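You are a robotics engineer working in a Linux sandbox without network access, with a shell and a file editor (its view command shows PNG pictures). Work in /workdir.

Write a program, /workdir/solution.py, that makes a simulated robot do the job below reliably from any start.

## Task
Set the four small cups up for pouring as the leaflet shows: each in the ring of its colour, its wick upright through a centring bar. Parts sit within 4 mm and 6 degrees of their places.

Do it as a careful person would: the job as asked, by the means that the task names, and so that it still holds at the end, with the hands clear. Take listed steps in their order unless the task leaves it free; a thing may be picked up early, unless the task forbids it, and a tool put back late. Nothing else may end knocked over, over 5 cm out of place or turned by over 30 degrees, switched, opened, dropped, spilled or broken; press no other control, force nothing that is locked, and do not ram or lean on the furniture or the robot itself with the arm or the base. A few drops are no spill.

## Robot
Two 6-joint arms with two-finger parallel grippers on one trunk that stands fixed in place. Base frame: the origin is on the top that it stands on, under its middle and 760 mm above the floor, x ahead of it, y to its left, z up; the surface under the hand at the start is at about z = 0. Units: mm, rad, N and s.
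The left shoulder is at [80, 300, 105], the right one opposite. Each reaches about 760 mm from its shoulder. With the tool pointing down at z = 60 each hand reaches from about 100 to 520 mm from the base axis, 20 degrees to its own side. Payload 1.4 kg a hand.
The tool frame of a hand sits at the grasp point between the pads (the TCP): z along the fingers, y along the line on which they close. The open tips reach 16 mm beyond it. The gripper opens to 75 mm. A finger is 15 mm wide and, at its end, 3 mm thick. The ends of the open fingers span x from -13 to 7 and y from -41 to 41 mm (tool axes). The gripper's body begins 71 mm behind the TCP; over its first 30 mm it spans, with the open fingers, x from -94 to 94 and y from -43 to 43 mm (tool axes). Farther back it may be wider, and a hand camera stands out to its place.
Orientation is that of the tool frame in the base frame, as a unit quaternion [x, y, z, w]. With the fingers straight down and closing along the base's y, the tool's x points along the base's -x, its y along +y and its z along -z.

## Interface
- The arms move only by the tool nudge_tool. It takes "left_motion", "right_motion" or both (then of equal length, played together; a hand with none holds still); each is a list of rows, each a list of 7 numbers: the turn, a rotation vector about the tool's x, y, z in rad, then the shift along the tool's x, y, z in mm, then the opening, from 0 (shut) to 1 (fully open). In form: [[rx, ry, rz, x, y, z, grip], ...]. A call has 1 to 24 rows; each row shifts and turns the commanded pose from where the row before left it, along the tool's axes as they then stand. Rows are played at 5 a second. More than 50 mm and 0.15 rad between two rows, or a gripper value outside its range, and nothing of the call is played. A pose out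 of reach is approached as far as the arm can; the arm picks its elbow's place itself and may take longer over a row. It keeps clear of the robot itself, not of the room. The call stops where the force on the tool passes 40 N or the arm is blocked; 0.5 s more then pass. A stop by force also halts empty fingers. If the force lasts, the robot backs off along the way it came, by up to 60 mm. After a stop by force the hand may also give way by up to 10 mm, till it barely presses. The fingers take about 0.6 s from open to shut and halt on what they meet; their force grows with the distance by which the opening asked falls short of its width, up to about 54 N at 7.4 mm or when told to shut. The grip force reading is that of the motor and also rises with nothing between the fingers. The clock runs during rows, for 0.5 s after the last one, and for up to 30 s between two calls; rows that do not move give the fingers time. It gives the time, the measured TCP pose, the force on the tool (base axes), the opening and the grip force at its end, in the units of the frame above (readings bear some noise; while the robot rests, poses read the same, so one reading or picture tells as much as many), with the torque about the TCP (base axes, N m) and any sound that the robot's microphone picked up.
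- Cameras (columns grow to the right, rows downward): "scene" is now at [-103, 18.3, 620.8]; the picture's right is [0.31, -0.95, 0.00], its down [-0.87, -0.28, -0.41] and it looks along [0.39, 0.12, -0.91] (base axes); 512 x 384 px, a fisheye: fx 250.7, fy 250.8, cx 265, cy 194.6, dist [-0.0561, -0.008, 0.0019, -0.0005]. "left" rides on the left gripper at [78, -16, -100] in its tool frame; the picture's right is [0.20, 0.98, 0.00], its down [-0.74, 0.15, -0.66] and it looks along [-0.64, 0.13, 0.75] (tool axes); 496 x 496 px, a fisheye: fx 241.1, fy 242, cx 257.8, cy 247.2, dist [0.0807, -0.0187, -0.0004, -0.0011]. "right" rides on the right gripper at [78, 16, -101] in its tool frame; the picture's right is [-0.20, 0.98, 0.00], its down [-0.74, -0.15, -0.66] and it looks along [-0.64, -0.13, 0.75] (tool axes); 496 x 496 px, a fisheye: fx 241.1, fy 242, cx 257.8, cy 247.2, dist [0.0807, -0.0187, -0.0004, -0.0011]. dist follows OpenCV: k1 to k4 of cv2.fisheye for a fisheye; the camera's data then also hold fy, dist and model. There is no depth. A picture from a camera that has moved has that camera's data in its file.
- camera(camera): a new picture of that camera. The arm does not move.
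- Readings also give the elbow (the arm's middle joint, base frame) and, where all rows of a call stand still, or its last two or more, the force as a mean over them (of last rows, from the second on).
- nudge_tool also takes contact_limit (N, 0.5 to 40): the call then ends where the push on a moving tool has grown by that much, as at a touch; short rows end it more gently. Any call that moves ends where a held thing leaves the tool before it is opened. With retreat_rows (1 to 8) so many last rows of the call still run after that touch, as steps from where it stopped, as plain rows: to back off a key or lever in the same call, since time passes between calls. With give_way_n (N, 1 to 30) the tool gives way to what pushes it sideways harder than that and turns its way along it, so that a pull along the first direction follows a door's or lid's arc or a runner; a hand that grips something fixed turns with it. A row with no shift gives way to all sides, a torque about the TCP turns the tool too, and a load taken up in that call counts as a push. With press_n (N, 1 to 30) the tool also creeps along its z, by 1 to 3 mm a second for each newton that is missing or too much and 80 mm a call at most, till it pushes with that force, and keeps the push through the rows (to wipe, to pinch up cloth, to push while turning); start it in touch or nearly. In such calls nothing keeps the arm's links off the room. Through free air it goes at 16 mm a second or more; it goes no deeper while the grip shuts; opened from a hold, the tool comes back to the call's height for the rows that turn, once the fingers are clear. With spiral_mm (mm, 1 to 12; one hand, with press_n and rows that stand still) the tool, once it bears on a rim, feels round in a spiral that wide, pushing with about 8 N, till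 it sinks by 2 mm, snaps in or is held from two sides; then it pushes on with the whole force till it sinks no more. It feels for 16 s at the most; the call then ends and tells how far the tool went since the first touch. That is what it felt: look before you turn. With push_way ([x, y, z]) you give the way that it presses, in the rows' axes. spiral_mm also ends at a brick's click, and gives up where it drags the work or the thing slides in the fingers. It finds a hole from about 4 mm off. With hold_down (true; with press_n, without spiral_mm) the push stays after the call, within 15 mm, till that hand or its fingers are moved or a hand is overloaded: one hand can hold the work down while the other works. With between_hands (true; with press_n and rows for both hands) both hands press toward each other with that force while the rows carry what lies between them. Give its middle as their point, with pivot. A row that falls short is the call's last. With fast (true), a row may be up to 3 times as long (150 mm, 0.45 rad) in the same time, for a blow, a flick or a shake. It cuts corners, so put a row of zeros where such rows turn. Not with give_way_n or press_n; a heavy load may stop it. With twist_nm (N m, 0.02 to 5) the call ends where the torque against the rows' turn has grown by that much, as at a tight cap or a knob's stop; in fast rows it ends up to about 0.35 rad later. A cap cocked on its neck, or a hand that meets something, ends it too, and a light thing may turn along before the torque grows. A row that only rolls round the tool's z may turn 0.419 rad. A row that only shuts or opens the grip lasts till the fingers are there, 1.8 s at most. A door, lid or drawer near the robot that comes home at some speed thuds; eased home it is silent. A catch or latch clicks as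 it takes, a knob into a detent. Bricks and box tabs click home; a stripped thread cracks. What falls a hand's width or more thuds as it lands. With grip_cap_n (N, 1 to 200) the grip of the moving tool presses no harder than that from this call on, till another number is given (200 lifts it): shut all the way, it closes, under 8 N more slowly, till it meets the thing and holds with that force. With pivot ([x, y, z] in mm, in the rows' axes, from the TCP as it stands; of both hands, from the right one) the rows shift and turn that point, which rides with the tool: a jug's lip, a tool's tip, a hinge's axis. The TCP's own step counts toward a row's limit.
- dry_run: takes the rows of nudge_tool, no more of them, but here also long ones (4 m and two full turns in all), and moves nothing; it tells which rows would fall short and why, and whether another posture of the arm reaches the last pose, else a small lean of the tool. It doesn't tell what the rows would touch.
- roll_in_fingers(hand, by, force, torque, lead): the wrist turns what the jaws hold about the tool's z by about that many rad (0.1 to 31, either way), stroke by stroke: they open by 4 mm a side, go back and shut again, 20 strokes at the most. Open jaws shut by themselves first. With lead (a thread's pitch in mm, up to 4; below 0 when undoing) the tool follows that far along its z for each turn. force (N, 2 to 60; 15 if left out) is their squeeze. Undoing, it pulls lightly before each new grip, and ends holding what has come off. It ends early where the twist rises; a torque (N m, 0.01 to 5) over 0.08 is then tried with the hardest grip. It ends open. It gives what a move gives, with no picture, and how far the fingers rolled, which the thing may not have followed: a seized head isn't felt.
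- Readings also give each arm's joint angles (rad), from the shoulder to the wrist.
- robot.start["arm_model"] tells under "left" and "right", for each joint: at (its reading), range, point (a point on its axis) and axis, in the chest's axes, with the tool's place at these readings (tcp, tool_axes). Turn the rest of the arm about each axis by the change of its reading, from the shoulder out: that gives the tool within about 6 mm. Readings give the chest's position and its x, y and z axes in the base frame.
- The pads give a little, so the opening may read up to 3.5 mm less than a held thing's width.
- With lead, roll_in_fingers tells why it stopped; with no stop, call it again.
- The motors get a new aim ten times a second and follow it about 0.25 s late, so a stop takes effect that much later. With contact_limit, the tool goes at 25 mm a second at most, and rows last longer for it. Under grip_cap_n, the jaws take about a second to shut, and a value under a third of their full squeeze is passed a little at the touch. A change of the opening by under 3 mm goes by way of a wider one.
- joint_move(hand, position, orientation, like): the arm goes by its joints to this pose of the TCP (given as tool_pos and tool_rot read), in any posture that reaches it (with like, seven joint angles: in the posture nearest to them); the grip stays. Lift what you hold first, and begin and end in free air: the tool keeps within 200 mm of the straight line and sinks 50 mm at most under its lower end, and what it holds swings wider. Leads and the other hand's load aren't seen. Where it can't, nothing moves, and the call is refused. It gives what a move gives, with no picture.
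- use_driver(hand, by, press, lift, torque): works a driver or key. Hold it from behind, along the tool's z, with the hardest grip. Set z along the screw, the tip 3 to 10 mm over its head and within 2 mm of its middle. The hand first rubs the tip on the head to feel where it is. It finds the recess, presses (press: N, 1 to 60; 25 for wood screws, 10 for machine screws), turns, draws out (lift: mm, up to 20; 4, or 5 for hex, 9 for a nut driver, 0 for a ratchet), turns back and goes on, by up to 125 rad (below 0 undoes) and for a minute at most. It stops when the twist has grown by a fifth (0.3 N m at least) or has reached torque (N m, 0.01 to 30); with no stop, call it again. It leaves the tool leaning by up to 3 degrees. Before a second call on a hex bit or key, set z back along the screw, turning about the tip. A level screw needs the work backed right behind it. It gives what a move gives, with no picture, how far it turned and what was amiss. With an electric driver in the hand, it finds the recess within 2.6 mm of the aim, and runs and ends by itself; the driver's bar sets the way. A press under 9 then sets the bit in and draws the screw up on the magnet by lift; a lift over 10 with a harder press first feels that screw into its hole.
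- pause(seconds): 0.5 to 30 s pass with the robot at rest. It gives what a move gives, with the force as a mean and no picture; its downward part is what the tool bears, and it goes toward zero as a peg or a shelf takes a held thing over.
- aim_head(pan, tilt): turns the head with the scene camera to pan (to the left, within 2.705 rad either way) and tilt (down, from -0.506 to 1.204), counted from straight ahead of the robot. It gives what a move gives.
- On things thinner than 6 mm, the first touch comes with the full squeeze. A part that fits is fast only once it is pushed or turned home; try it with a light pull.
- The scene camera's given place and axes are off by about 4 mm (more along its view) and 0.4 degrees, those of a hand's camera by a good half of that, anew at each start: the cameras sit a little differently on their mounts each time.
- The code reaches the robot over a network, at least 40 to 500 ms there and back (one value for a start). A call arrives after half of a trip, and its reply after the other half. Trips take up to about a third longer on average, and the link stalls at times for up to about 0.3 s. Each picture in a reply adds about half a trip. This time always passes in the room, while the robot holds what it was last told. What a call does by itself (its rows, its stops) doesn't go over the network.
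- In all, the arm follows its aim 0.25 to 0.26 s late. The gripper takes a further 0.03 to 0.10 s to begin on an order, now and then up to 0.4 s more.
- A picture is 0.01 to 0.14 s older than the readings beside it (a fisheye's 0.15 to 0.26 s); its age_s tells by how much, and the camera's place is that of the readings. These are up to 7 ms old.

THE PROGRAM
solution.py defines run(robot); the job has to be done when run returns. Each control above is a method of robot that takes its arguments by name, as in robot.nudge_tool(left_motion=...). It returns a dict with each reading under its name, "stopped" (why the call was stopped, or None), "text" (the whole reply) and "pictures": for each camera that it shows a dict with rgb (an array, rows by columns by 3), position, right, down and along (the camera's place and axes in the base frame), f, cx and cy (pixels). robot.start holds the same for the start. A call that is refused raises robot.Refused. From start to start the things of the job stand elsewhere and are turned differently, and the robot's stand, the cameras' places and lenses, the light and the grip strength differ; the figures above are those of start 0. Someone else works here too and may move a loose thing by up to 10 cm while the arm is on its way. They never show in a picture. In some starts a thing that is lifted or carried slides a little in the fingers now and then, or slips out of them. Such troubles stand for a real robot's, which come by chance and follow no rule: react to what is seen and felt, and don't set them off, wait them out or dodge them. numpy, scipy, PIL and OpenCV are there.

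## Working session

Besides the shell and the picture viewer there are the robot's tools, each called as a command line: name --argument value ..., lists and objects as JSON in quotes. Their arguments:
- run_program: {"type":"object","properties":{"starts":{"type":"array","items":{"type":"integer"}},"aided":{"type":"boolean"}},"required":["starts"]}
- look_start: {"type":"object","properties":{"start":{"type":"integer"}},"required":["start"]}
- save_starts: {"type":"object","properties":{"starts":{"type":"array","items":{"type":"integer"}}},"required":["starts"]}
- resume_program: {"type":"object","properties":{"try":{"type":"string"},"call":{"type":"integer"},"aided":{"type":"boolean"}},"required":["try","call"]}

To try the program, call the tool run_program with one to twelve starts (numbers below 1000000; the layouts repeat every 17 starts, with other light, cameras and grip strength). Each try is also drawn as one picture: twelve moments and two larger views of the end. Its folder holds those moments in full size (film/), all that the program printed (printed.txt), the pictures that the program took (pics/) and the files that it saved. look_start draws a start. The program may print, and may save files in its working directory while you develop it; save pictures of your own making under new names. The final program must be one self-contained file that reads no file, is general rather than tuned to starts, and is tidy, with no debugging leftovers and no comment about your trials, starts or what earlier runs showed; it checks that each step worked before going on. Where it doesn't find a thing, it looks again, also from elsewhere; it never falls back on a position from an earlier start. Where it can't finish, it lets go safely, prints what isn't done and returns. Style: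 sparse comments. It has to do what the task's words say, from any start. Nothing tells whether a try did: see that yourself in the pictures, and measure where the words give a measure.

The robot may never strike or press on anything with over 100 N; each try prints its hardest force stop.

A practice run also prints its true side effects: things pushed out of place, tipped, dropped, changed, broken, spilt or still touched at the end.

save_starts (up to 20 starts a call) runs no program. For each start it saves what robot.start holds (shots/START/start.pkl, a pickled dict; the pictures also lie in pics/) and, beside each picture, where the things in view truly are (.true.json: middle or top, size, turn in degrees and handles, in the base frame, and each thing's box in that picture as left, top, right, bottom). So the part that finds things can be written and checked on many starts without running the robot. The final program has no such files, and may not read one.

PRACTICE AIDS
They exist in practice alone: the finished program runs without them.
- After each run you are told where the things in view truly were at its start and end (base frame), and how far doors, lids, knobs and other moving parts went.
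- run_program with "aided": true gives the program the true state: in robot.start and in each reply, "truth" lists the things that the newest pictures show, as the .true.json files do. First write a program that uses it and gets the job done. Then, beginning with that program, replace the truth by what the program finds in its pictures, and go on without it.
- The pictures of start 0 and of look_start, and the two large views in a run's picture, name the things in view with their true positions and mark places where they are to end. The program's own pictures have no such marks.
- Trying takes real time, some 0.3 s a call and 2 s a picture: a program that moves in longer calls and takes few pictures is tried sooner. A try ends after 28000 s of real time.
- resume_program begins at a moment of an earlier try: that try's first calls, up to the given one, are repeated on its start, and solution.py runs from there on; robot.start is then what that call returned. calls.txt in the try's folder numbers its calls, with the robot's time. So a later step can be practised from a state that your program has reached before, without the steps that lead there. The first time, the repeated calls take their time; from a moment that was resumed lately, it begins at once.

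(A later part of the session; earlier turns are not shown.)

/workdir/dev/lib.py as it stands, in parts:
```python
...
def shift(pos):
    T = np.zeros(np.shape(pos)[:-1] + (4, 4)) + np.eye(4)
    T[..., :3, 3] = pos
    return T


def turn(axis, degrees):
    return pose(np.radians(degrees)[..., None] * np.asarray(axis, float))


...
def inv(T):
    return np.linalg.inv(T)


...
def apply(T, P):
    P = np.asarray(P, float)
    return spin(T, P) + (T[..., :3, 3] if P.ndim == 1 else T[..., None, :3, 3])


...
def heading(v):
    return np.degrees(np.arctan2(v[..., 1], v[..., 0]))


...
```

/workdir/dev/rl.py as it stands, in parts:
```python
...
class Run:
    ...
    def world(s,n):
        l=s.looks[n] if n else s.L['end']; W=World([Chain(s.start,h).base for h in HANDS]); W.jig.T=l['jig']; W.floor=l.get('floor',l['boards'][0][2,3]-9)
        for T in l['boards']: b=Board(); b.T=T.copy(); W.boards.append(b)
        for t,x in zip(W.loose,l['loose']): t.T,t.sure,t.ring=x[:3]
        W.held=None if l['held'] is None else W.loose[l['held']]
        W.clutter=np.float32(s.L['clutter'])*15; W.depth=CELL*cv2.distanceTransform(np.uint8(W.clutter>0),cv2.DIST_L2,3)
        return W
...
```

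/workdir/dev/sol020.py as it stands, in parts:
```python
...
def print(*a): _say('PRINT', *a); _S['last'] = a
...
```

```bash
cd /workdir/dev; cat tr.sh rl.py cr.py ev.py; python ev.py '020*'
```

```text
#!/bin/bash
# tr.sh run from to : compact trace (only the thing being handled)
awk -F'[][ ]+' -v a=$2 -v b=$3 '$2>=a && $2<=b' /workdir/runs/$1/trace.txt | awk '/FETCH/{n=$0; sub(/.*FETCH /,"",n); sub(/ .*/,"",n)} !/ track / || index($0," track " n " ")' | grep -v "search.*False\|DELIVER" | sed -E 's/\[ +/[/g; s/ +/ /g; s/ yaw -?[0-9.]+$//; s/true tilt/tt/; s/ final=False//' | cut -c1-${4:-175}
from util import *
import os
class Run:
    def __init__(s,name):
        s.dir=glob.glob(f'/workdir/runs/{name}')[0]; s.L=pickle.load(open(s.dir+'/log.pkl','rb'))
        s.calls=s.L['calls']; s.looks={l['n']:l for l in s.L['looks']}; s.start=s.L['start']
        s.files=dict(zip([i+1 for i,c in enumerate(s.calls) if c[0]=='camera'],sorted(glob.glob(s.dir+'/pics/*.png'))[3:]))
    def pic(s,n):
        name,k,r=s.calls[n-1]; c=k['camera']; p=dict(r['pictures'][c])
        p['rgb']=cv2.imread(s.files[n])[...,::-1].copy(); return p
    def views(s,n):
        l=s.looks[n]
        if l['hand']=='scene':
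            v=View(s.pic(n),l['T']); R=type('R',(),dict(start=s.start))
            return v,v.without([P for h,q in zip(HANDS,l['joints']) for P in Arm(R,h).outline(q)])
        v=View(s.pic(n),l['tool']@l['mount'])
        return v,v.without([apply(l['tool'],P) for P in hand_parts(l['hand'],l['width'])[:4]],3)
    def world(s,n):
        l=s.looks[n] if n else s.L['end']; W=World([Chain(s.start,h).base for h in HANDS]); W.jig.T=l['jig']; W.floor=l.get('floor',l['boards'][0][2,3]-9)
        for T in l['boards']: b=Board(); b.T=T.copy(); W.boards.append(b)
        for t,x in zip(W.loose,l['loose']): t.T,t.sure,t.ring=x[:3]
        W.held=None if l['held'] is None else W.loose[l['held']]
        W.clutter=np.float32(s.L['clutter'])*15; W.depth=CELL*cv2.distanceTransform(np.uint8(W.clutter>0),cv2.DIST_L2,3)
        return W
    def state(s,n):
        '''world right after look n, and the arms'''
        nxt=min([m for m in s.looks if m>n],default=0); W=s.world(nxt); R=type('R',(),dict(start=s.start)); arms=[Arm(R,h) for h in HANDS]; arms[0].other,arms[1].other=arms[1],arms[0]
        for a in arms:
            own=[x for x in s.looks.values() if x['hand']==a.hand]; a.errors,a.mount=own[-1]['errors'],own[-1]['mount']
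            x=[x for x in own if x['n']<=n][-1]; a.reading,a.command,a.width=x['reading'],x['command'],x['width']
        return W,arms,(s.looks[nxt] if nxt else s.L['end'])['seat']
    def img(s,n):
        im=s.pic(n)['rgb']; return label(np.ascontiguousarray(im[::-1,::-1] if im.shape[0]==496 else im),str(n),20)
if __name__=='__main__':
    r=Run(sys.argv[1]); ns=list(map(int,sys.argv[2:])); mont([r.img(n) for n in ns],min(len(ns),3),'/workdir/dev/m.png',1 if len(ns)<7 else .8)
"""crops with the believed pose after the look: cr.py run bar2 n n n"""
from rl import *
r=Run(sys.argv[1]); tag=sys.argv[2]; ims=[]
for n in map(int,sys.argv[3:]):
    nxt=min([m for m in r.looks if m>n],default=0); W=r.world(nxt); v=r.views(n)[0]
    th=W.bars[int(tag[-1])] if tag[:3]=='bar' else W.wicks[int(tag[-1])] if tag[:4]=='wick' else [c for c in W.cups if c.colour==tag][0]
    T=th.T
    if r.looks[n]['held'] is not None and W.loose[r.looks[n]['held']] is th: T=r.looks[n]['tool']@(r.looks[nxt] if nxt else r.L['end'])['seat']
    ims.append(label(crop(v,th,T,300,2),str(n)))
mont(ims,4,'/workdir/dev/m.png',1)
"""ev.py run [from to]: one line of events per run"""
import sys,re,glob
for d in sorted(glob.glob('/workdir/runs/'+sys.argv[1]),key=lambda s:int(s.split('start')[-1])):
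    a,b=map(int,sys.argv[2:4]) if len(sys.argv)>2 else (0,9999); o=[]
    for l in open(d+'/trace.txt'):
        m=re.match(r'\[ *(\d+) +\d+\] *(.*)',l)
        if not m or not a<=int(m[1])<=b: continue
        n,t=m[1],m[2]
        if t.startswith('FETCH'):
            x=re.match(r'FETCH (.*?) -> (\w+) (\w)\w+ c([\d.]+)',t); o.append(f"{n}:{x[1].replace(' cup','').replace('wick','w').replace('bar','b')[:3]}>{x[2][:1]}{x[3].upper()}"+(f'({x[4]})' if float(x[4])>2.5 else ''))
        elif t.startswith('=> ring'): o.append('ok' if 'None' not in t else '--')
        elif t.startswith('PRINT'): o.append('{'+re.sub('the | cup|stopped in row \\d+ \\(\\w+ hand\\): |; the comm.*','',t[6:])[:38].replace('is not where it was','LOST')+'}')
        elif t.startswith('!! TEXT'): o.append('<'+t[8:50]+'>')
    r=[]
    for x in o:
        if r and r[-1][0]==x: r[-1][1]+=1
        else: r.append([x,1])
    print(d.split('/')[-1][4:],' '.join(x+(f'x{k}' if k>1 else '') for x,k in r))
start172 42:pin>pL(5.7) {pink has met something on its way down} <heard: crack> {pink has met something on its way down}x3 102:pin>pL(2.9) ok 130:blu>bL {blue LOST} 160:ora>oL ok 207:blu>bL(4.6) -- 329:gre>gL ok 421:blu>bL -- {not found: blue}x5 619:blu>bR(4.9) -- 644:blu>bR(3.0) {blue LOST} 666:blu>bL(3.7) -- {not found: blue} 752:blu>bL {blue LOST} {not found: blue}x3
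start173 49:pin>pL ok 75:blu>bL(6.3) -- 101:blu>bR(2.6) ok 133:gre>gL ok 155:ora>oL ok 174:w3>gR ok 206:w0>oR ok 236:w1>pR ok 259:w2>bR ok 285:b3>gL ok 320:b0>oR ok 351:b1>pR ok 382:b2>bR(3.2) ok {alls, wicks and bars are in place}
start174 57:pin>pL(4.2) {pink has met something on its way down}x2 -- 114:pin>pL ok 137:blu>bR ok 166:gre>gL ok 187:ora>oR ok 212:w1>gR ok 239:w0>oR ok 267:w3>pR ok 292:w2>bR ok 319:b1>gR ok 351:b2>oR ok 386:b0>pR ok {no way to take bar} 427:b3>bR(9.9) {bar has met something on its way down} -- 466:b3>bR -- 493:b3>bR -- 525:b3>bR(8.9) -- 551:b3>bR ok {alls, wicks and bars are in place}
start176 60:pin>pL ok 88:blu>bR(5.7) -- 113:blu>bR ok 136:gre>gL ok 160:ora>oL ok 183:w0>gR ok 212:w2>oR ok 238:w1>pR ok 267:w3>bR ok 296:b0>gR ok 321:b1>oR ok 348:b3>pR ok 383:b2>bR ok {alls, wicks and bars are in place}
start178 52:pin>pL ok 74:blu>bL ok 98:gre>gL ok 123:ora>oL ok 146:w3>oR {hand finds no way in}x4 170:w0>oR {hand finds no way in}x4 190:w0>oR -- 229:w0>oL ok 259:w2>gR ok 290:w3>pR ok 312:w1>bR ok 348:b1>oL ok 381:b3>gL ok 409:b0>pR ok 439:b2>bR(3.5) ok {alls, wicks and bars are in place}
start180 47:pin>pL ok 72:blu>bL ok 93:gre>gL ok 114:ora>oL ok 138:w0>gR ok 165:w1>oR ok 200:w2>pR ok 225:w3>bR ok 258:b2>gL ok 290:b0>pR ok 316:b3>oR(11.5) {hand finds no way in}x4 339:b3>oL(14.6) {bar LOST} 348:b3>oL(10.3) -- 375:b1>oR -- 419:b1>NL(5.4) -- 445:b1>bL ok 473:b3>oL ok {alls, wicks and bars are in place}
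start181 59:pin>pL(4.1) ok 87:blu>bL ok 109:gre>gL(5.8) -- 133:gre>gL(2.7) ok 163:ora>oL ok 185:w1>gR ok 213:w0>oR ok 244:w3>pR ok 269:w2>bR ok 301:b2>oL ok 333:b0>gL ok 368:b1>bR ok 394:b3>pL -- 440:b3>NR(7.0) -- 473:b3>pR ok {alls, wicks and bars are in place}
start182 43:pin>pL {pink LOST} 53:pin>pL ok 74:blu>bL ok 99:gre>gL ok 128:ora>oL ok 151:w2>gR -- 193:w1>oR ok 225:w3>pR ok 252:w0>bR ok 285:b1>gL ok 320:b2>oL {bar has not slid onto wick}x2 -- 368:b2>pL ok 398:b3>oR ok 434:b0>bR ok {alls, wicks and bars are in place}
start183 53:blu>bL ok 78:pin>pL(6.0) -- 102:pin>pL ok 127:ora>oL ok {no way to take green} 151:gre>gL(10.3) -- 178:gre>gL ok 202:w2>gR ok 233:w1>pR -- 277:w1>pL ok 304:w0>oR ok 340:w3>bR ok 368:b0>gR ok 394:b2>oR -- 438:b3>pL(4.9) ok 465:b1>bR ok 525:b2>NR(7.0) -- 554:b2>oR ok {alls, wicks and bars are in place}
start184 52:pin>pL(4.4) ok 78:blu>bL ok 100:gre>gL(6.2) -- 121:ora>oL ok 153:gre>gL ok 176:w3>gR ok 212:w0>oR ok 247:w1>pR ok 276:w2>bR ok 307:b0>gL ok 343:b2>oR ok 382:b3>pR ok 418:b1>bR(3.4) {bar LOST} 431:b1>bR(4.1) ok {alls, wicks and bars are in place}
start185 46:pin>pL ok 72:blu>bR(6.2) -- 103:blu>bR ok 129:gre>gR ok 149:ora>oL(2.6) ok 178:w0>gR ok 211:w3>oR ok 235:w2>pR -- 266:w2>pR -- 306:w2>pR ok 341:w1>bR ok 371:b2>gR {fingers missed bar} 385:b2>gR ok 421:b0>oR ok 458:b3>pR(2.8) ok 491:b1>bR ok {alls, wicks and bars are in place}
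start186 45:pin>pL ok 66:blu>bL(10.2) {hand finds no way in} 69:gre>gL ok 90:ora>oL(5.9) -- 114:ora>oL ok {no way to take blue} 143:blu>bL(14.4) -- 170:blu>bR -- 214:blu>bL ok 245:w0>gR ok 275:w1>oR ok 305:w2>pR ok 332:w3>bR ok 362:b0>gR ok 388:b3>oR(5.2) ok {no way to take bar}x2 430:b2>pR {right arm stopped: held thing left too} {bar has left fingers} 482:b2>pL(9.1) <left hand out of reach, approached as far > {left arm fell short} 485:b2>pR(9.3) {bar LOST} 496:b1>pR(3.8) {hand finds no way in} 500:b2>pL(9.3) {bar LOST} 516:b2>NR(5.4) {bar LOST} 542:b2>pL(14.5) {bar LOST} 574:b1>pR(11.3) {hand finds no way in} 584:b2>pR(29.7) {right arm stopped: force on tool passe} 587:b2>pR(31.2) {bar LOST} 594:b2>pR(28.4) {bar LOST} 619:b1>pR(7.3) {hand finds no way in} 646:b2>pR(35.3) {bar LOST} 671:b2>pL(12.8) {hand finds no way in} 692:b1>bR(2.9) {hand finds no way in} 695:b2>bR(4.1) {bar LOST} {not in place: bar, bar}
```

```bash
cd /workdir; for s in 173 176 178 181 182 183 184 185; do echo "== $s"; grep -E "PRINT|RECOVER|!!|END" runs/020_start$s/trace.txt | grep -v RECOVER | cut -c1-150; grep -c FETCH runs/020_start$s/trace.txt; done
```

```text
== 173
[424  1001] PRINT all cups, wicks and bars are in place
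[424  1001] END cpu 246.404109212
13
== 176
[421  1057] PRINT all cups, wicks and bars are in place
[421  1057] END cpu 244.957394394
13
== 178
[159   460] PRINT the hand finds no way in
[161   467] PRINT the hand finds no way in
[163   470] PRINT the hand finds no way in
[165   478] PRINT the hand finds no way in
[179   520] PRINT the hand finds no way in
[181   527] PRINT the hand finds no way in
[183   531] PRINT the hand finds no way in
[185   539] PRINT the hand finds no way in
[479  1299] PRINT all cups, wicks and bars are in place
[479  1299] END cpu 288.193274832
15
== 181
[508  1410] PRINT all cups, wicks and bars are in place
[508  1410] END cpu 321.77712511799996
15
== 182
[ 50   173] PRINT the pink cup is not where it was
[341   777] PRINT the bar has not slid onto the wick
[353   795] PRINT the bar has not slid onto the wick
[469  1072] PRINT all cups, wicks and bars are in place
[469  1072] END cpu 271.153890889
14
== 183
[146   429] PRINT no way to take the green cup
[598  1557] PRINT all cups, wicks and bars are in place
[598  1557] END cpu 430.528884126
17
== 184
[426   997] PRINT the bar is not where it was
[464  1091] PRINT all cups, wicks and bars are in place
[464  1091] END cpu 258.879092149
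14
== 185
[382   949] PRINT the fingers missed the bar
[530  1277] PRINT all cups, wicks and bars are in place
[530  1277] END cpu 297.97081368700003
16
```

```bash
cd /workdir/dev; ./tr.sh 020_start180 394 420 190; echo; ./tr.sh 020_start181 406 441 190
```

```text
[395 1138] feel sup 0.44 0.49 0.53 0.49 0.39 0.31 0.37 0.44 0.44 w 15.6 seat [22.9 -0.1 3.8] z [-55. -0.3 -83.5] at [281.8 166.9 109.1] tilt 2 yaw 75 | err [4.8 2.9 -1.9] tt 1
[395 1138] jig True sup 0.58 seen 0.32 at [223. 130. 24.9] tilt 0 yaw -104 | err [4. 1. -3.1] tt 0
[395 1138] approached right c0.6 [284.6 179.8 81.8] lean 34 j6 84 j7 -9 m0.76 final=True
[398 1144] aimed [-0.6 0.2 -1. ]
[400 1147] feel sup 0.32 0.35 0.51 0.42 0.38 0.31 0.29 0.26 0.30 w 15.6 seat [22.5 -0. 3.7] z [-53.3 -0.2 -84.6] at [278.9 164.4 76.7] tilt 2 yaw 76 | err [0.9 5.4 -2.3] tt 2
[400 1147] jig True sup 0.58 seen 0.31 at [219.3 131.5 24.6] tilt 0 yaw -104 | err [0.3 2.5 -3.4] tt 0
[402 1152] aimed [0.6 0.8 0.8]
[404 1156] grip 19 w 24.8 f 0.0
[406 1161] grip 75 w 75.0 f 0.0
[407 1161] jig True sup 0.73 seen 0.32 at [221.4 131.2 24.4] tilt 0 yaw -104 | err [2.4 2.2 -3.6] tt 0
[407 1161] judge bar1 False None 1 in jig [-0.3 -0.6 1.1] sup 0.62 seen 1.00
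[409 1167] jig True sup 0.64 seen 0.55 at [222.4 130.4 26.6] tilt 0 yaw -104 | err [3.4 1.4 -1.4] tt 0
[409 1167] judge bar1 False None 2 in jig [-1. -0.4 0.2] sup 0.67 seen 1.00
[412 1178] jig True sup 0.72 seen 0.55 at [222.4 131.6 26.2] tilt 1 yaw -104 | err [3.4 2.6 -1.8] tt 0
[412 1178] judge bar1 False None 3 in jig [-0.8 -0.5 0.3] sup 0.69 seen 1.00
[412 1178] => ring None in jig [-47.8 46.5 41.2]
[414 1186] jig True sup 0.77 seen 0.49 at [221.4 131.4 23. ] tilt 1 yaw -104 | err [2.4 2.4 -5. ] tt 0
[414 1186] judge bar1 False None 1 in jig [-1.1 -0.5 0. ] sup 0.65 seen 1.00
[416 1192] jig True sup 0.63 seen 0.56 at [221.7 130.6 27.5] tilt 1 yaw -104 | err [2.7 1.6 -0.5] tt 0
[416 1192] judge bar1 False None 2 in jig [-1. -0.5 0.1] sup 0.69 seen 1.00
[419 1203] jig True sup 0.73 seen 0.55 at [221.8 131.8 25.6] tilt 0 yaw -104 | err [2.8 2.8 -2.4] tt 0
[419 1203] judge bar1 False None 3 in jig [-0.9 -0.6 0.2] sup 0.67 seen 1.00
[419 1203] FETCH bar1 -> None left c5.4 [286.4 188.5 86.1] lean 5 j6 85 j7 84 m0.35 at [278.8 166.5 72.7] tilt 0 yaw -109 | err [3.8 3.5 -2.3] tt 0

[407 1117] aimed [-0.1 0.3 0.3]
[408 1119] aimed [-0.5 -0.6 1.1]
[409 1123] grip 0 w 15.7 f 15.5
[411 1125] feel sup 0.44 0.46 0.59 0.60 0.58 0.60 0.50 0.43 0.52 w 15.7 seat [14.5 -0.1 15.4] z [-23.3 0.1 -97.2] at [85. -119.3 37.2] tilt 2 yaw -85 | err [12. -3.3 4.2] tt 0
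[413 1130] feel sup 0.54 0.54 0.69 0.69 0.68 0.69 0.49 0.65 0.45 w 15.7 seat [15.1 -0.3 14.6] z [-24.8 0.9 -96.9] at [211.8 73. 164.8] tilt 1 yaw -76 | err [3.8 8. 0.8] tt 1
[413 1130] jig True sup 0.62 seen 0.51 at [247.5 126.3 28. ] tilt 1 yaw -77 | err [0.5 7.3 -0. ] tt 0
[415 1135] feel sup 0.52 0.53 0.69 0.69 0.69 0.69 0.40 0.68 0.67 w 15.7 seat [15.5 -0.3 14. ] z [-25.5 0.5 -96.7] at [210.7 71.1 115.5] tilt 0 yaw -77 | err [1.7 8.1 2.5] tt 1
[415 1135] jig True sup 0.62 seen 0.47 at [246.1 126.9 28.7] tilt 1 yaw -77 | err [-0.9 7.9 0.7] tt 0
[415 1135] approached left c0.2 [212.9 61. 88.2] lean 16 j6 85 j7 -19 m0.62 final=True
[416 1139] aimed [0.3 0. -0.1]
[418 1141] feel sup 0.47 0.49 0.58 0.60 0.57 0.57 0.40 0.34 0.39 w 15.7 seat [14.7 -0.2 15.3] z [-23.9 0.3 -97.1] at [210.7 69.5 85.6] tilt 2 yaw -77 | err [1.7 7.5 0.6] tt 2
[418 1141] jig True sup 0.61 seen 0.41 at [244.8 127.4 28.3] tilt 1 yaw -77 | err [-2.2 8.4 0.3] tt 0
[423 1151] aimed [-0.9 0.6 0.2]
[425 1155] grip 19 w 24.5 f 0.1
[427 1159] grip 75 w 74.8 f 0.0
[428 1159] jig True sup 0.63 seen 0.47 at [247. 127. 28.] tilt 1 yaw -77 | err [0. 8. 0.] tt 0
[428 1159] judge bar3 False None 1 in jig [0.2 0.2 2.7] sup 0.63 seen 1.00
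[430 1168] jig True sup 0.58 seen 0.46 at [246. 126.6 30.1] tilt 1 yaw -77 | err [-1. 7.6 2.1] tt 0
[430 1168] judge bar3 False None 2 in jig [1. 0.4 1.4] sup 0.57 seen 1.00
[432 1176] jig True sup 0.63 seen 0.51 at [247.2 126.8 28.5] tilt 1 yaw -77 | err [0.2 7.8 0.5] tt 0
[432 1176] judge bar3 False None 3 in jig [0.8 0.4 1.2] sup 0.59 seen 1.00
[432 1176] => ring None in jig [47.7 -47.6 42.2]
[434 1184] jig True sup 0.60 seen 0.44 at [246.1 126.6 30. ] tilt 0 yaw -77 | err [-0.9 7.6 2. ] tt 0
[434 1184] judge bar3 False None 1 in jig [0.1 1. 1.1] sup 0.54 seen 1.00
[437 1194] jig True sup 0.59 seen 0.42 at [248.5 125.6 30. ] tilt 1 yaw -77 | err [1.5 6.6 2. ] tt 0
[437 1194] judge bar3 False None 2 in jig [0.2 0.3 1.8] sup 0.56 seen 1.00
[440 1204] jig True sup 0.59 seen 0.48 at [246.4 126.5 29.7] tilt 1 yaw -77 | err [-0.6 7.5 1.7] tt 0
[440 1204] judge bar3 False None 3 in jig [0.4 0.2 1.5] sup 0.55 seen 1.00
[440 1204] FETCH bar3 -> None right c7.0 [207.8 98.7 92. ] lean 28 j6 65 j7 -34 m0.33 at [211.6 70.3 78.8] tilt 12 yaw -77 | err [3.6 6.3 2.8] tt 11
```

```bash
cd /workdir/dev; cat > x55.py <<'E'
"""truth of the bar nearest a ring in the jig's frame, for looks a..b"""
from rl import *
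r=Run(sys.argv[1]); ring=sys.argv[2]; a,b=map(int,sys.argv[3:5]); name=sys.argv[5] if len(sys.argv)>5 else 'wick centring bar'
J=None
for n,(c,k,rep) in enumerate(r.calls,1):
    tr=rep.get('truth') or []
    for x in tr:
        if x['name']=='pouring jig': J=x
    if a<=n<=b and tr and J:
        W=r.world(max(m for m in r.looks if m<=n)); yaw=heading(W.jig.T[:3,0]); y=J['yaw']+90*round((yaw-J['yaw'])/90)
        T=shift(np.array(J['centre'])+[0,0,14])@turn(Z,y)@shift(W.jig.rings[ring])
        xs=[x for x in tr if x['name']==name]
        if not xs: continue
        x=min(xs,key=lambda x:np.linalg.norm((np.array(x['centre'])-T[:3,3])[:2]))
        print(n,c,'in ring',apply(inv(T),x['centre']),'yaw',round((x['yaw']-y+90)%180-90,1),'tilt',x['tilt'])
E
python x55.py 020_start180 orange 393 420; python x55.py 020_start181 pink 413 440;  python x55.py 020_start183 orange 405 440; python x55.py 020_start182 orange 330 370
```

```text
393 camera in ring [ -0.34  -1.71 136.  ] yaw 0.0 tilt 1
394 nudge_tool in ring [-1.82 -0.03 83.  ] yaw 0.0 tilt 1
395 camera in ring [-1.82 -0.03 83.  ] yaw 0.0 tilt 1
396 nudge_tool in ring [ 4.94  1.78 83.  ] yaw 0.0 tilt 3
397 nudge_tool in ring [ 4.94  1.78 83.  ] yaw 0.0 tilt 3
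398 nudge_tool in ring [ 5.91  2.04 84.  ] yaw 0.0 tilt 3
399 nudge_tool in ring [ 2.75  2.23 51.  ] yaw -1.0 tilt 2
400 camera in ring [ 2.75  2.23 51.  ] yaw -1.0 tilt 2
401 nudge_tool in ring [ 1.79  1.97 52.  ] yaw -1.0 tilt 4
402 nudge_tool in ring [ 0.89 -2.42 53.  ] yaw 0.0 tilt 4
403 nudge_tool in ring [-1.56 -1.   47.  ] yaw 0.0 tilt 6
404 nudge_tool in ring [-12.7   -1.92  50.  ] yaw -6.0 tilt 14
405 nudge_tool in ring [-0.34 -1.71 47.  ] yaw -5.0 tilt 0
406 nudge_tool in ring [-0.34 -1.71 47.  ] yaw -5.0 tilt 0
407 camera in ring [-0.34 -1.71 47.  ] yaw -5.0 tilt 0
408 nudge_tool in ring [-0.34 -1.71 47.  ] yaw -5.0 tilt 0
409 camera in ring [-0.34 -1.71 47.  ] yaw -5.0 tilt 0
410 nudge_tool in ring [-0.34 -1.71 47.  ] yaw -5.0 tilt 0
411 nudge_tool in ring [-0.34 -1.71 47.  ] yaw -5.0 tilt 0
412 camera in ring [-0.34 -1.71 47.  ] yaw -5.0 tilt 0
413 nudge_tool in ring [-0.34 -1.71 47.  ] yaw -5.0 tilt 0
414 camera in ring [-0.34 -1.71 47.  ] yaw -5.0 tilt 0
415 nudge_tool in ring [-0.34 -1.71 47.  ] yaw -5.0 tilt 0
416 camera in ring [-0.34 -1.71 47.  ] yaw -5.0 tilt 0
417 nudge_tool in ring [-0.34 -1.71 47.  ] yaw -5.0 tilt 0
418 nudge_tool in ring [-0.34 -1.71 47.  ] yaw -5.0 tilt 0
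419 camera in ring [-0.34 -1.71 47.  ] yaw -5.0 tilt 0
420 nudge_tool in ring [-0.34 -1.71 47.  ] yaw -5.0 tilt 0
413 camera in ring [ -0.59  -0.78 136.  ] yaw 1.0 tilt 1
414 nudge_tool in ring [ 0.57  0.03 85.  ] yaw 0.0 tilt 1
415 camera in ring [ 1.55 -0.15 85.  ] yaw 0.0 tilt 1
416 nudge_tool in ring [ 2.71  0.66 86.  ] yaw 0.0 tilt 1
417 nudge_tool in ring [ 1.55 -0.15 57.  ] yaw -1.0 tilt 2
418 camera in ring [ 2.54 -0.32 57.  ] yaw -1.0 tilt 2
419 nudge_tool in ring [-0.42  0.2  55.  ] yaw -1.0 tilt 1
420 nudge_tool in ring [-2.74 -1.42 54.  ] yaw -1.0 tilt 0
421 nudge_tool in ring [ 0.39 -0.96 55.  ] yaw -1.0 tilt 1
422 nudge_tool in ring [-0.77 -1.77 55.  ] yaw -1.0 tilt 1
423 nudge_tool in ring [-1.75 -1.6  55.  ] yaw -1.0 tilt 0
424 nudge_tool in ring [-3.72 -1.25 47.  ] yaw -1.0 tilt 1
425 nudge_tool in ring [ 0.39 -0.96 48.  ] yaw 0.0 tilt 11
426 nudge_tool in ring [ 0.39 -0.96 48.  ] yaw 0.0 tilt 11
427 nudge_tool in ring [ 0.39 -0.96 48.  ] yaw 0.0 tilt 11
428 camera in ring [ 0.39 -0.96 48.  ] yaw 0.0 tilt 11
429 nudge_tool in ring [ 0.39 -0.96 48.  ] yaw 0.0 tilt 11
430 camera in ring [ 0.39 -0.96 48.  ] yaw 0.0 tilt 11
431 nudge_tool in ring [ 0.39 -0.96 48.  ] yaw 0.0 tilt 11
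432 camera in ring [ 0.39 -0.96 48.  ] yaw 0.0 tilt 11
433 nudge_tool in ring [ 0.39 -0.96 48.  ] yaw 0.0 tilt 11
434 camera in ring [ 0.39 -0.96 48.  ] yaw 0.0 tilt 11
435 nudge_tool in ring [ 0.39 -0.96 48.  ] yaw 0.0 tilt 11
436 nudge_tool in ring [ 0.39 -0.96 48.  ] yaw 0.0 tilt 11
437 camera in ring [ 0.39 -0.96 48.  ] yaw 0.0 tilt 11
438 nudge_tool in ring [ 0.39 -0.96 48.  ] yaw 0.0 tilt 11
439 nudge_tool in ring [ 0.39 -0.96 48.  ] yaw 0.0 tilt 11
440 camera in ring [ 0.39 -0.96 48.  ] yaw 0.0 tilt 11
405 nudge_tool in ring [  0.02 -94.39  47.  ] yaw 0.0 tilt 0
406 nudge_tool in ring [  0.02 -94.39  47.  ] yaw 0.0 tilt 0
407 nudge_tool in ring [  0.02 -94.39  47.  ] yaw 0.0 tilt 0
408 nudge_tool in ring [  0.02 -94.39  47.  ] yaw 0.0 tilt 0
409 nudge_tool in ring [  0.02 -94.39  47.  ] yaw 0.0 tilt 0
410 camera in ring [  0.02 -94.39  47.  ] yaw 0.0 tilt 0
411 nudge_tool in ring [  0.49  -1.82 137.  ] yaw 0.0 tilt 2
412 camera in ring [  0.49  -1.82 137.  ] yaw 0.0 tilt 2
413 nudge_tool in ring [ 0.09  3.55 87.  ] yaw -1.0 tilt 1
414 camera in ring [ 0.09  3.55 88.  ] yaw -1.0 tilt 2
415 nudge_tool in ring [ 2.31  1.29 86.  ] yaw 0.0 tilt 1
416 nudge_tool in ring [ 2.74  0.4  86.  ] yaw 0.0 tilt 1
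417 nudge_tool in ring [ 1.43  3.09 50.  ] yaw 0.0 tilt 0
418 camera in ring [ 1.43  3.09 50.  ] yaw 0.0 tilt 0
419 nudge_tool in ring [ 3.2   1.73 52.  ] yaw -1.0 tilt 1
420 nudge_tool in ring [-0.83  0.88 56.  ] yaw -1.0 tilt 0
421 nudge_tool in ring [ 2.74  0.4  56.  ] yaw 0.0 tilt 1
422 nudge_tool in ring [ 0.51  0.42 56.  ] yaw 0.0 tilt 0
423 nudge_tool in ring [ 1.82 -2.28 49.  ] yaw 0.0 tilt 1
424 nudge_tool in ring [ 0.95 -0.48 48.  ] yaw 0.0 tilt 11
425 nudge_tool in ring [ 0.95 -0.48 48.  ] yaw 0.0 tilt 11
426 nudge_tool in ring [ 0.95 -0.48 48.  ] yaw 0.0 tilt 11
427 camera in ring [ 0.95 -0.48 48.  ] yaw 0.0 tilt 11
428 nudge_tool in ring [ 0.95 -0.48 48.  ] yaw 0.0 tilt 11
429 camera in ring [ 0.95 -0.48 48.  ] yaw 0.0 tilt 11
430 nudge_tool in ring [ 0.95 -0.48 48.  ] yaw 0.0 tilt 11
431 nudge_tool in ring [ 0.95 -0.48 48.  ] yaw 0.0 tilt 11
432 camera in ring [ 0.95 -0.48 48.  ] yaw 0.0 tilt 11
433 nudge_tool in ring [ 0.95 -0.48 48.  ] yaw 0.0 tilt 11
434 camera in ring [ 0.95 -0.48 48.  ] yaw 0.0 tilt 11
435 nudge_tool in ring [ 0.95 -0.48 48.  ] yaw 0.0 tilt 11
436 camera in ring [ 0.95 -0.48 48.  ] yaw 0.0 tilt 11
437 nudge_tool in ring [ 0.95 -0.48 48.  ] yaw 0.0 tilt 11
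438 camera in ring [ 0.95 -0.48 48.  ] yaw 0.0 tilt 11
439 nudge_tool in ring [ 0.95 -0.48 48.  ] yaw 0.0 tilt 11
440 nudge_tool in ring [ 0.95 -0.48 48.  ] yaw 0.0 tilt 11
330 nudge_tool in ring [  1.27 -93.92  47.  ] yaw 2.0 tilt 0
331 nudge_tool in ring [  1.27 -93.92  47.  ] yaw 2.0 tilt 0
332 nudge_tool in ring [  1.27 -93.92  47.  ] yaw 2.0 tilt 0
333 nudge_tool in ring [  1.27 -93.92  47.  ] yaw 2.0 tilt 0
334 camera in ring [  1.27 -93.92  47.  ] yaw 2.0 tilt 0
335 nudge_tool in ring [  5.33   3.67 139.  ] yaw 1.0 tilt 1
336 camera in ring [  5.33   3.67 139.  ] yaw 0.0 tilt 1
337 nudge_tool in ring [ 0.76  1.65 86.  ] yaw 0.0 tilt 1
338 camera in ring [ 0.76  1.65 86.  ] yaw 0.0 tilt 1
339 nudge_tool in ring [ 2.71  1.2  86.  ] yaw 0.0 tilt 0
340 nudge_tool in ring [ 2.48  0.22 54.  ] yaw 0.0 tilt 1
341 camera in ring [ 2.48  0.22 54.  ] yaw 0.0 tilt 1
342 nudge_tool in ring [ 2.26 -0.75 85.  ] yaw 1.0 tilt 1
343 camera in ring [ 2.03 -1.72 85.  ] yaw 1.0 tilt 1
344 nudge_tool in ring [  4.21  -1.2  134.  ] yaw 0.0 tilt 1
345 camera in ring [  3.23  -0.97 134.  ] yaw 0.0 tilt 1
346 nudge_tool in ring [ 0.53  0.67 87.  ] yaw 0.0 tilt 1
347 camera in ring [ 0.76  1.65 87.  ] yaw 0.0 tilt 1
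348 nudge_tool in ring [ 1.96  2.4  87.  ] yaw 1.0 tilt 1
349 nudge_tool in ring [ 0.53  0.67 86.  ] yaw 1.0 tilt 1
350 nudge_tool in ring [ 2.26 -0.75 86.  ] yaw 1.0 tilt 0
351 nudge_tool in ring [ 2.26 -0.75 86.  ] yaw 1.0 tilt 0
352 nudge_tool in ring [ 2.48  0.22 55.  ] yaw 0.0 tilt 1
353 camera in ring [ 2.48  0.22 55.  ] yaw 0.0 tilt 1
354 nudge_tool in ring [ 3.46 -0.   85.  ] yaw 0.0 tilt 1
355 camera in ring [ 3.23 -0.97 85.  ] yaw 0.0 tilt 1
356 nudge_tool in ring [  1.27 -93.92  47.  ] yaw 2.0 tilt 0
357 camera in ring [  1.27 -93.92  47.  ] yaw 2.0 tilt 0
358 nudge_tool in ring [  1.27 -93.92  47.  ] yaw 2.0 tilt 0
359 camera in ring [  1.27 -93.92  47.  ] yaw 2.0 tilt 0
360 nudge_tool in ring [  1.27 -93.92  47.  ] yaw 2.0 tilt 0
361 nudge_tool in ring [  1.27 -93.92  47.  ] yaw 2.0 tilt 0
362 nudge_tool in ring [  1.27 -93.92  47.  ] yaw 2.0 tilt 0
363 nudge_tool in ring [  1.27 -93.92  47.  ] yaw 2.0 tilt 0
364 nudge_tool in ring [  1.27 -93.92  47.  ] yaw 2.0 tilt 0
365 nudge_tool in ring [  1.27 -93.92  47.  ] yaw 2.0 tilt 0
366 nudge_tool in ring [  1.27 -93.92  47.  ] yaw 2.0 tilt 0
367 nudge_tool in ring [  1.27 -93.92  47.  ] yaw 2.0 tilt 0
368 camera in ring [  1.27 -93.92  47.  ] yaw 2.0 tilt 0
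369 nudge_tool in ring [  1.27 -93.92  47.  ] yaw 2.0 tilt 0
370 camera in ring [  1.27 -93.92  47.  ] yaw 2.0 tilt 0
```

```bash
cd /workdir/dev; rm -f m.png; python cr.py 020_start181 bar3 418 428 430 432 434 437 440; python x55.py 020_start181 pink 417 430 'short waxed wick'; python x55.py 020_start181 pink 417 430 'small casting cup'
```

```text
417 nudge_tool in ring [ 0.57  0.03 29.  ] yaw 43.0 tilt 0
418 camera in ring [ 0.57  0.03 29.  ] yaw 43.0 tilt 0
419 nudge_tool in ring [ 0.57  0.03 29.  ] yaw 43.0 tilt 0
420 nudge_tool in ring [-0.59 -0.78 29.  ] yaw 43.0 tilt 2
421 nudge_tool in ring [ 0.57  0.03 29.  ] yaw 43.0 tilt 0
422 nudge_tool in ring [ 0.57  0.03 29.  ] yaw 43.0 tilt 0
423 nudge_tool in ring [-0.59 -0.78 29.  ] yaw 43.0 tilt 2
424 nudge_tool in ring [-1.58 -0.61 29.  ] yaw 43.0 tilt 3
425 nudge_tool in ring [ 1.55 -0.15 29.  ] yaw 44.0 tilt 0
426 nudge_tool in ring [ 1.55 -0.15 29.  ] yaw 44.0 tilt 0
427 nudge_tool in ring [ 1.55 -0.15 29.  ] yaw 44.0 tilt 0
428 camera in ring [ 1.55 -0.15 29.  ] yaw 44.0 tilt 0
429 nudge_tool in ring [ 1.55 -0.15 29.  ] yaw 44.0 tilt 0
430 camera in ring [ 1.55 -0.15 29.  ] yaw 44.0 tilt 0
417 nudge_tool in ring [ 0.39 -0.96 13.  ] yaw 0.0 tilt 0
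418 camera in ring [ 0.39 -0.96 13.  ] yaw 0.0 tilt 0
419 nudge_tool in ring [ 0.39 -0.96 13.  ] yaw 0.0 tilt 0
420 nudge_tool in ring [ 0.39 -0.96 13.  ] yaw 0.0 tilt 0
421 nudge_tool in ring [ 0.39 -0.96 13.  ] yaw 0.0 tilt 0
422 nudge_tool in ring [ 0.39 -0.96 13.  ] yaw 0.0 tilt 0
423 nudge_tool in ring [ 0.39 -0.96 13.  ] yaw 0.0 tilt 0
424 nudge_tool in ring [-0.59 -0.78 12.  ] yaw 0.0 tilt 1
425 nudge_tool in ring [ 0.57  0.03 13.  ] yaw 1.0 tilt 0
426 nudge_tool in ring [ 0.57  0.03 13.  ] yaw 1.0 tilt 0
427 nudge_tool in ring [ 0.57  0.03 13.  ] yaw 1.0 tilt 0
428 camera in ring [ 0.57  0.03 13.  ] yaw 1.0 tilt 0
429 nudge_tool in ring [ 0.57  0.03 13.  ] yaw 1.0 tilt 0
430 camera in ring [ 0.57  0.03 13.  ] yaw 1.0 tilt 0
```

View /workdir/dev/m.png

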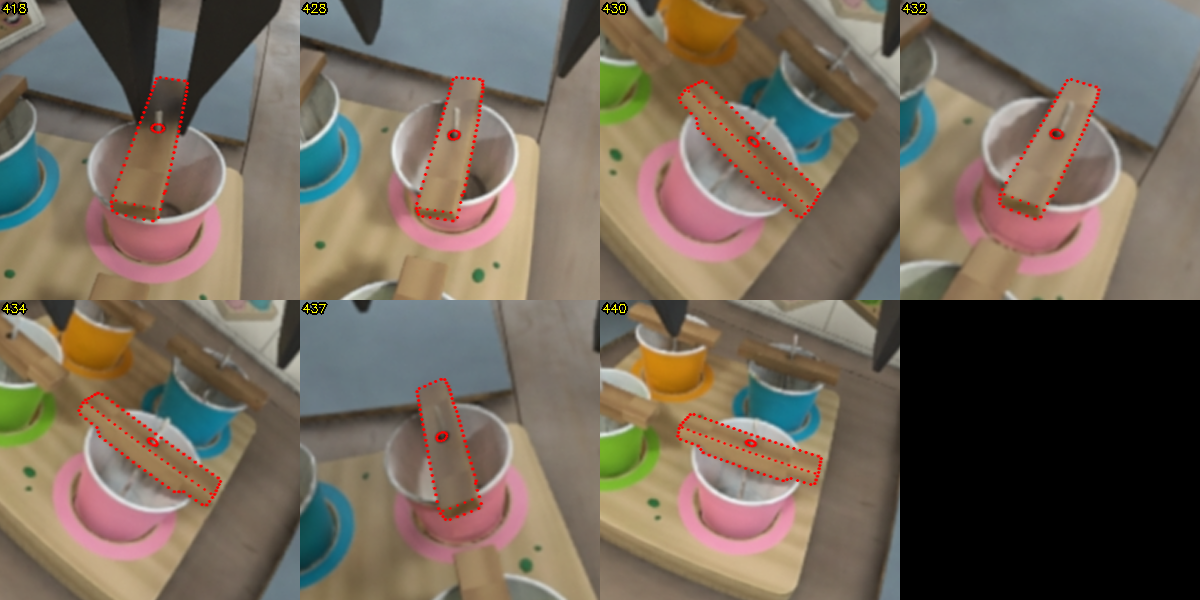

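```bash
cd /workdir/dev; ./tr.sh 020_start182 334 368 200; echo; ./tr.sh 020_start185 371 392 200
```

```text
[334 762] feel sup 0.66 0.65 0.66 0.65 0.66 0.39 0.40 0.35 0.49 w 15.4 seat [16.1 -0.7 14.4] z [-36.9 1.5 -92.9] at [423.7 -65.1 42.4] tilt 5 yaw -66 | err [2.7 0.9 1.4] tt 4
[336 768] feel sup 0.71 0.71 0.72 0.71 0.72 0.71 0.46 0.41 0.48 w 15.4 seat [16.4 -0.7 13.9] z [-37.2 0.8 -92.8] at [282. 150.2 168.3] tilt 0 yaw -77 | err [4. 4.2 1.3] tt 1
[336 768] jig True sup 0.58 seen 0.57 at [242.5 97.1 28. ] tilt 1 yaw -77 | err [4.5 3.1 -0. ] tt 0
[338 771] feel sup 0.67 0.67 0.68 0.67 0.68 0.41 0.36 0.44 0.40 w 15.4 seat [16.2 -0.9 14.2] z [-36.9 1.9 -92.9] at [278.5 151.3 115.4] tilt 1 yaw -78 | err [3.5 1.3 1.4] tt 1
[338 771] jig True sup 0.56 seen 0.50 at [241.3 95. 28.3] tilt 0 yaw -77 | err [3.3 1. 0.3] tt 0
[338 771] approached left c0.4 [279.5 141.3 88.7] lean 21 j6 76 j7 -42 m0.58 final=True
[339 774] aimed [0.5 0.3 0.5]
[341 777] feel sup 0.39 0.35 0.41 0.39 0.26 0.33 0.23 0.23 0.24 w 15.4 seat [16.1 -0.8 14.2] z [-36.6 2.3 -93. ] at [276.9 150.2 84. ] tilt 0 yaw -77 | err [2.9 2.2 2. ] tt 1
[341 777] jig True sup 0.53 seen 0.47 at [241.8 95.5 28.2] tilt 0 yaw -77 | err [3.8 1.5 0.2] tt 0
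[341 777] PRINT the bar has not slid onto the wick
[341 777] RECOVER <run_path>.Setback: the bar has not slid onto the wick
[343 780] feel sup 0.67 0.66 0.67 0.67 0.67 0.41 0.28 0.40 0.42 w 15.4 seat [16.3 -0.9 14. ] z [-37.1 2. -92.9] at [275.9 149.5 114.6] tilt 0 yaw -77 | err [3.9 1.5 1.6] tt 1
[345 783] feel sup 0.70 0.69 0.70 0.70 0.70 0.70 0.46 0.38 0.45 w 15.4 seat [16.4 -0.9 13.8] z [-37.3 2. -92.8] at [277.6 149.6 163.5] tilt 0 yaw -77 | err [4.6 2.6 1.5] tt 1
[345 783] jig True sup 0.59 seen 0.55 at [242.3 96.7 28.1] tilt 1 yaw -77 | err [4.3 2.7 0.1] tt 0
[347 786] feel sup 0.67 0.66 0.67 0.67 0.67 0.41 0.39 0.39 0.30 w 15.4 seat [16.2 -0.9 14.1] z [-36.9 2. -92.9] at [277.6 152.2 116.3] tilt 0 yaw -77 | err [2.6 2.2 1.3] tt 1
[347 786] jig True sup 0.56 seen 0.49 at [241.7 95.4 28.6] tilt 0 yaw -77 | err [3.7 1.4 0.6] tt 0
[347 786] approached left c0.4 [279.7 141.8 88.9] lean 21 j6 76 j7 -42 m0.58 final=True
[351 793] aimed [-0.5 0.9 -0.1]
[353 795] feel sup 0.40 0.42 0.40 0.42 0.31 0.35 0.26 0.22 0.29 w 15.4 seat [14.7 0.3 16.9] z [-35. -0.7 -93.7] at [279.5 148.3 83. ] tilt 2 yaw -77 | err [5.5 0.3 -0. ] tt 1
[353 795] jig True sup 0.54 seen 0.48 at [242.4 96. 28.2] tilt 0 yaw -77 | err [4.4 2. 0.2] tt 0
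[353 795] PRINT the bar has not slid onto the wick
[353 795] RECOVER <run_path>.Setback: the bar has not slid onto the wick
[355 799] feel sup 0.66 0.65 0.66 0.66 0.66 0.40 0.28 0.45 0.45 w 15.4 seat [16.3 -0.9 14.1] z [-36.9 1.9 -92.9] at [276.4 149.2 114.9] tilt 0 yaw -77 | err [3.4 2.2 1.9] tt 1
[357 834] feel sup 0.65 0.64 0.65 0.65 0.65 0.65 0.58 0.50 0.60 w 15.4 seat [16.1 -0.9 14.7] z [-36.6 2.5 -93. ] at [336.1 289.4 89.6] tilt 0 yaw -1 | err [0.1 1.4 -0.4] tt 2
[357 834] level -1.8 sup 0.79 seen 0.54
[359 837] feel sup 0.65 0.65 0.65 0.65 0.65 0.65 0.22 0.61 0.64 w 15.4 seat [16. -0.8 15.1] z [-36.5 2.7 -93.1] at [337.9 292.3 40.7] tilt 0 yaw 0 | err [0.9 1.3 0.7] tt 1
[359 837] level -1.3 sup 0.78 seen 0.44
[359 837] approached left c3.2 [347.5 291.9 27.5] lean 21 j6 92 j7 2 m0.75
[362 843] aimed [-0.1 0.1 -1.1]
[364 846] aimed [0.2 -1. 1.2]
[365 848] grip 19 w 25.1 f 0.0
[367 852] grip 75 w 74.9 f 0.1
[368 852] level -1.2 sup 0.79 seen 0.58
[368 852] => ring None in jig [-168.7 138.9 -22. ]
[368 852] FETCH bar2 -> pink left c0.1 [350.9 291.8 26.1] lean 5 j6 90 j7 1 m0.62 at [339.6 291.9 13.5] tilt 0 yaw -0 | err [1.6 1.9 -1.5] tt 0

[371 924] jig True sup 0.63 seen 0.66 at [257.2 -156.2 28.5] tilt 0 yaw -91 | err [6.2 -5.2 0.5] tt 0
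[371 924] judge wick1 True blue 2 in jig [-0.2 -0.7 0.7] sup 0.44 seen 0.94
[371 924] => ring blue in jig [47.4 46.6 -13.3]
[371 924] FETCH bar2 -> green right c0.5 [392.1 -256.2 19.7] lean 5 j6 85 j7 -79 m0.56 at [392.5 -267.5 7.1] tilt 0 yaw -88 | err [1.5 -9.5 1.1] tt 0
[374 934] level 1.9 sup 0.92 seen 0.23
[374 934] track bar2 True sup 0.73 seen 1.00 at [392.3 -268.1 6. ] tilt 0 yaw -88 | err [1.3 -10.1 -0. ] tt 0
[376 937] level 1.9 sup 0.91 seen 0.20
[376 937] track bar2 True sup 0.64 seen 1.00 at [392.2 -268.9 6.5] tilt 0 yaw -88 | err [1.2 -10.9 0.5] tt 0
[376 937] approached right c0.5 [391.8 -257.6 19.1] lean 5 j6 85 j7 -80 m0.57
[379 942] aimed [1. 0.5 -0.3]
[380 944] aimed [0.6 0.8 -0.4]
[381 948] grip 0 w 0.0 f 0.5
[382 949] grip 32 w 32.0 f 0.1
[382 949] PRINT the fingers missed the bar
[382 949] RECOVER <run_path>.Setback: the fingers missed the bar
[383 951] EXPLORE ['bar2']
[385 958] level -0.5 sup 0.78 seen 0.45
[385 958] search bar2 True at [478.1 -270.3 5.2] tilt 0 yaw 94 | err [-1.9 -16.3 -0.8] tt 0
[385 958] FETCH bar2 -> green right c2.0 [477.3 -258.4 17.2] lean 0 j6 90 j7 -82 m0.41 at [478.1 -270.3 5.2] tilt 0 yaw 94 | err [-1.9 -16.3 -0.8] tt 0
[388 969] level -0.5 sup 0.91 seen 0.17
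[388 969] track bar2 True sup 0.69 seen 1.00 at [482.3 -267.1 5.8] tilt 0 yaw 93 | err [2.3 -13.1 -0.2] tt 0
[390 972] level -0.5 sup 0.91 seen 0.06
[390 972] track bar2 True sup 0.68 seen 1.00 at [481.9 -266.8 5.1] tilt 0 yaw 93 | err [1.9 -12.8 -0.9] tt 0
[390 972] approached right c3.2 [481.3 -254.9 17.1] lean 0 j6 90 j7 -81 m0.40
```

```bash
cd /workdir/dev; ./tr.sh 020_start185 245 306 200 | grep -v " jig \| level"; python x55.py 020_start185 pink 250 300 'short waxed wick' | awk '{k=$5$6$7$8$9$10$11$12$13} k!=p{print} {p=k}'
```

```text
[245 630] grip 0 w 1.4 f 31.6
[247 631] feel sup 0.56 0.58 0.58 0.64 w 1.4 seat [10. 1. 81.6] z [-10.4 -0.5 -99.5] at [269.9 -513.1 86.2] tilt 1 yaw -39 | err [-10.1 -7.1 1.2] tt 0
[249 637] feel sup 0.61 0.59 0.61 0.48 w 1.4 seat [10. 0.6 81.5] z [-8.2 -0.6 -99.7] at [217.9 -194.8 180.1] tilt 15 yaw 30 | err [4.9 -4.8 -0.9] tt 15
[251 640] feel sup 0.48 0.65 0.58 0.44 w 1.4 seat [1.4 -1.2 102. ] z [7. 2.4 -99.7] at [211.4 -200.5 107.5] tilt 8 yaw 31 | err [6.4 -3.5 -21.5] tt 1
[254 657] feel sup 0.53 0.38 0.51 0.51 w 1.7 seat [1.7 -1.3 102.5] z [8.8 2.1 -99.6] at [221.3 -513.6 130.3] tilt 8 yaw -134 | err [-7.7 -4.6 -20.7] tt 13
[256 660] feel sup 0.62 0.56 0.57 0.56 w 1.7 seat [1.8 -1. 102.1] z [8.2 1.8 -99.6] at [214.3 -508.4 77.9] tilt 0 yaw -136 | err [-9.7 -1.4 -20.1] tt 12
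[256 660] approached right c3.7 [208.1 -514.1 110.2] lean 5 j6 85 j7 69 m0.25
[261 668] aimed [0.5 -0.3 3. ]
[262 670] aimed [-0. -0.7 0.4]
[263 672] grip 5 w 20.3 f 0.1
[265 676] grip 75 w 74.9 f 0.0
[266 676] FETCH wick2 -> pink right c0.3 [223.3 -504.6 89.6] lean 6 j6 91 j7 -5 m0.41 at [222.1 -504.6 51.2] tilt 1 yaw -0 | err [-9.9 -4.6 -0.8] tt 0
[268 682] track wick2 True sup 0.58 seen 1.00 at [221.9 -504.9 52.3] tilt 2 yaw -0 | err [-10.1 -4.9 0.3] tt 0
[270 686] track wick2 True sup 0.63 seen 1.00 at [221.1 -504.9 52.8] tilt 2 yaw -0 | err [-10.9 -4.9 0.8] tt 0
[270 686] approached right c0.4 [222.3 -504.8 91.2] lean 6 j6 91 j7 -5 m0.41
[272 691] aimed [0.9 -0.6 1.3]
[273 694] aimed [0.4 -0.4 1.6]
[274 697] grip 0 w 1.7 f 8.3
[276 698] feel sup 0.57 0.37 0.57 0.55 w 1.7 seat [9.5 1. 79.7] z [-10.4 -0.5 -99.5] at [222.1 -504.1 82.1] tilt 1 yaw -45 | err [-9.9 -5.1 1.1] tt 0
[278 704] feel sup 0.62 0.68 0.58 0.59 w 1.7 seat [9.1 0.3 79.9] z [-9. -0.2 -99.6] at [217.6 -198. 177.3] tilt 14 yaw 29 | err [5.6 -5. -0.7] tt 13
[280 707] feel sup 0.47 0.63 0.64 0.64 w 1.7 seat [1.7 -0.8 96.8] z [1. 1.1 -100. ] at [214.5 -200.4 110. ] tilt 5 yaw 29 | err [7.5 -2.4 -17. ] tt 1
[282 710] feel sup 0.73 0.59 0.64 0.63 w 1.7 seat [2. -0.8 96.3] z [0.7 1.1 -100. ] at [217.7 -199.7 131.4] tilt 11 yaw 29 | err [9.7 -1.7 -15.6] tt 4
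[282 710] approached right c1.1 [212.4 -201.4 112.1] lean 1 j6 89 j7 2 m0.22 final=True
[285 715] aimed [0.8 -0.3 0.2]
[286 720] aimed [-0.7 0.3 -1.3]
[287 722] grip 6 w 20.4 f 0.0
[289 726] grip 75 w 75.0 f 0.1
[294 742] track wick2 True sup 0.44 seen 0.95 at [203.5 -206.8 60.9] tilt 1 yaw -90 | err [3.5 -5.8 3.9] tt 0
[296 747] track wick2 True sup 0.45 seen 0.92 at [203.1 -206.1 56.7] tilt 1 yaw -91 | err [3.1 -5.1 -0.3] tt 0
[298 754] track wick2 True sup 0.44 seen 0.82 at [203. -205. 59.5] tilt 0 yaw -89 | err [3. -4. 2.5] tt 0
[302 764] track wick2 True sup 0.50 seen 0.83 at [200.3 -203.1 55.3] tilt 1 yaw -89 | err [0.3 -2.1 -1.7] tt 0
[304 770] track wick2 True sup 0.53 seen 0.85 at [199.7 -203.1 60.8] tilt 1 yaw -91 | err [-0.3 -2.1 3.8] tt 0
[306 776] track wick2 True sup 0.54 seen 0.87 at [203.8 -205.8 56.6] tilt 0 yaw -91 | err [3.8 -4.8 -0.4] tt 0
[306 776] FETCH wick2 -> pink right c0.5 [204.9 -205.1 95. ] lean 5 j6 90 j7 4 m0.18 at [203.8 -205.8 56.6] tilt 0 yaw -91 | err [3.8 -4.8 -0.4] tt 0
250 nudge_tool in ring [ -1.81   0.2  101.  ] yaw 69.0 tilt 1
252 nudge_tool in ring [-95.8    1.84  29.  ] yaw -66.0 tilt 0
277 nudge_tool in ring [ -5.69   7.27 150.  ] yaw -21.0 tilt 13
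279 nudge_tool in ring [-0.79  1.19 99.  ] yaw -22.0 tilt 1
280 camera in ring [-0.78  2.19 99.  ] yaw -22.0 tilt 1
281 nudge_tool in ring [ -0.76   3.19 119.  ] yaw -22.0 tilt 4
283 nudge_tool in ring [  6.01  -9.93 116.  ] yaw -22.0 tilt 6
284 nudge_tool in ring [  7.   -10.95 115.  ] yaw -22.0 tilt 6
285 nudge_tool in ring [  8.   -10.97 116.  ] yaw -21.0 tilt 6
286 nudge_tool in ring [ 0.17 -0.83 46.  ] yaw -19.0 tilt 6
287 nudge_tool in ring [ 2.1  -4.86 29.  ] yaw -19.0 tilt 0
```

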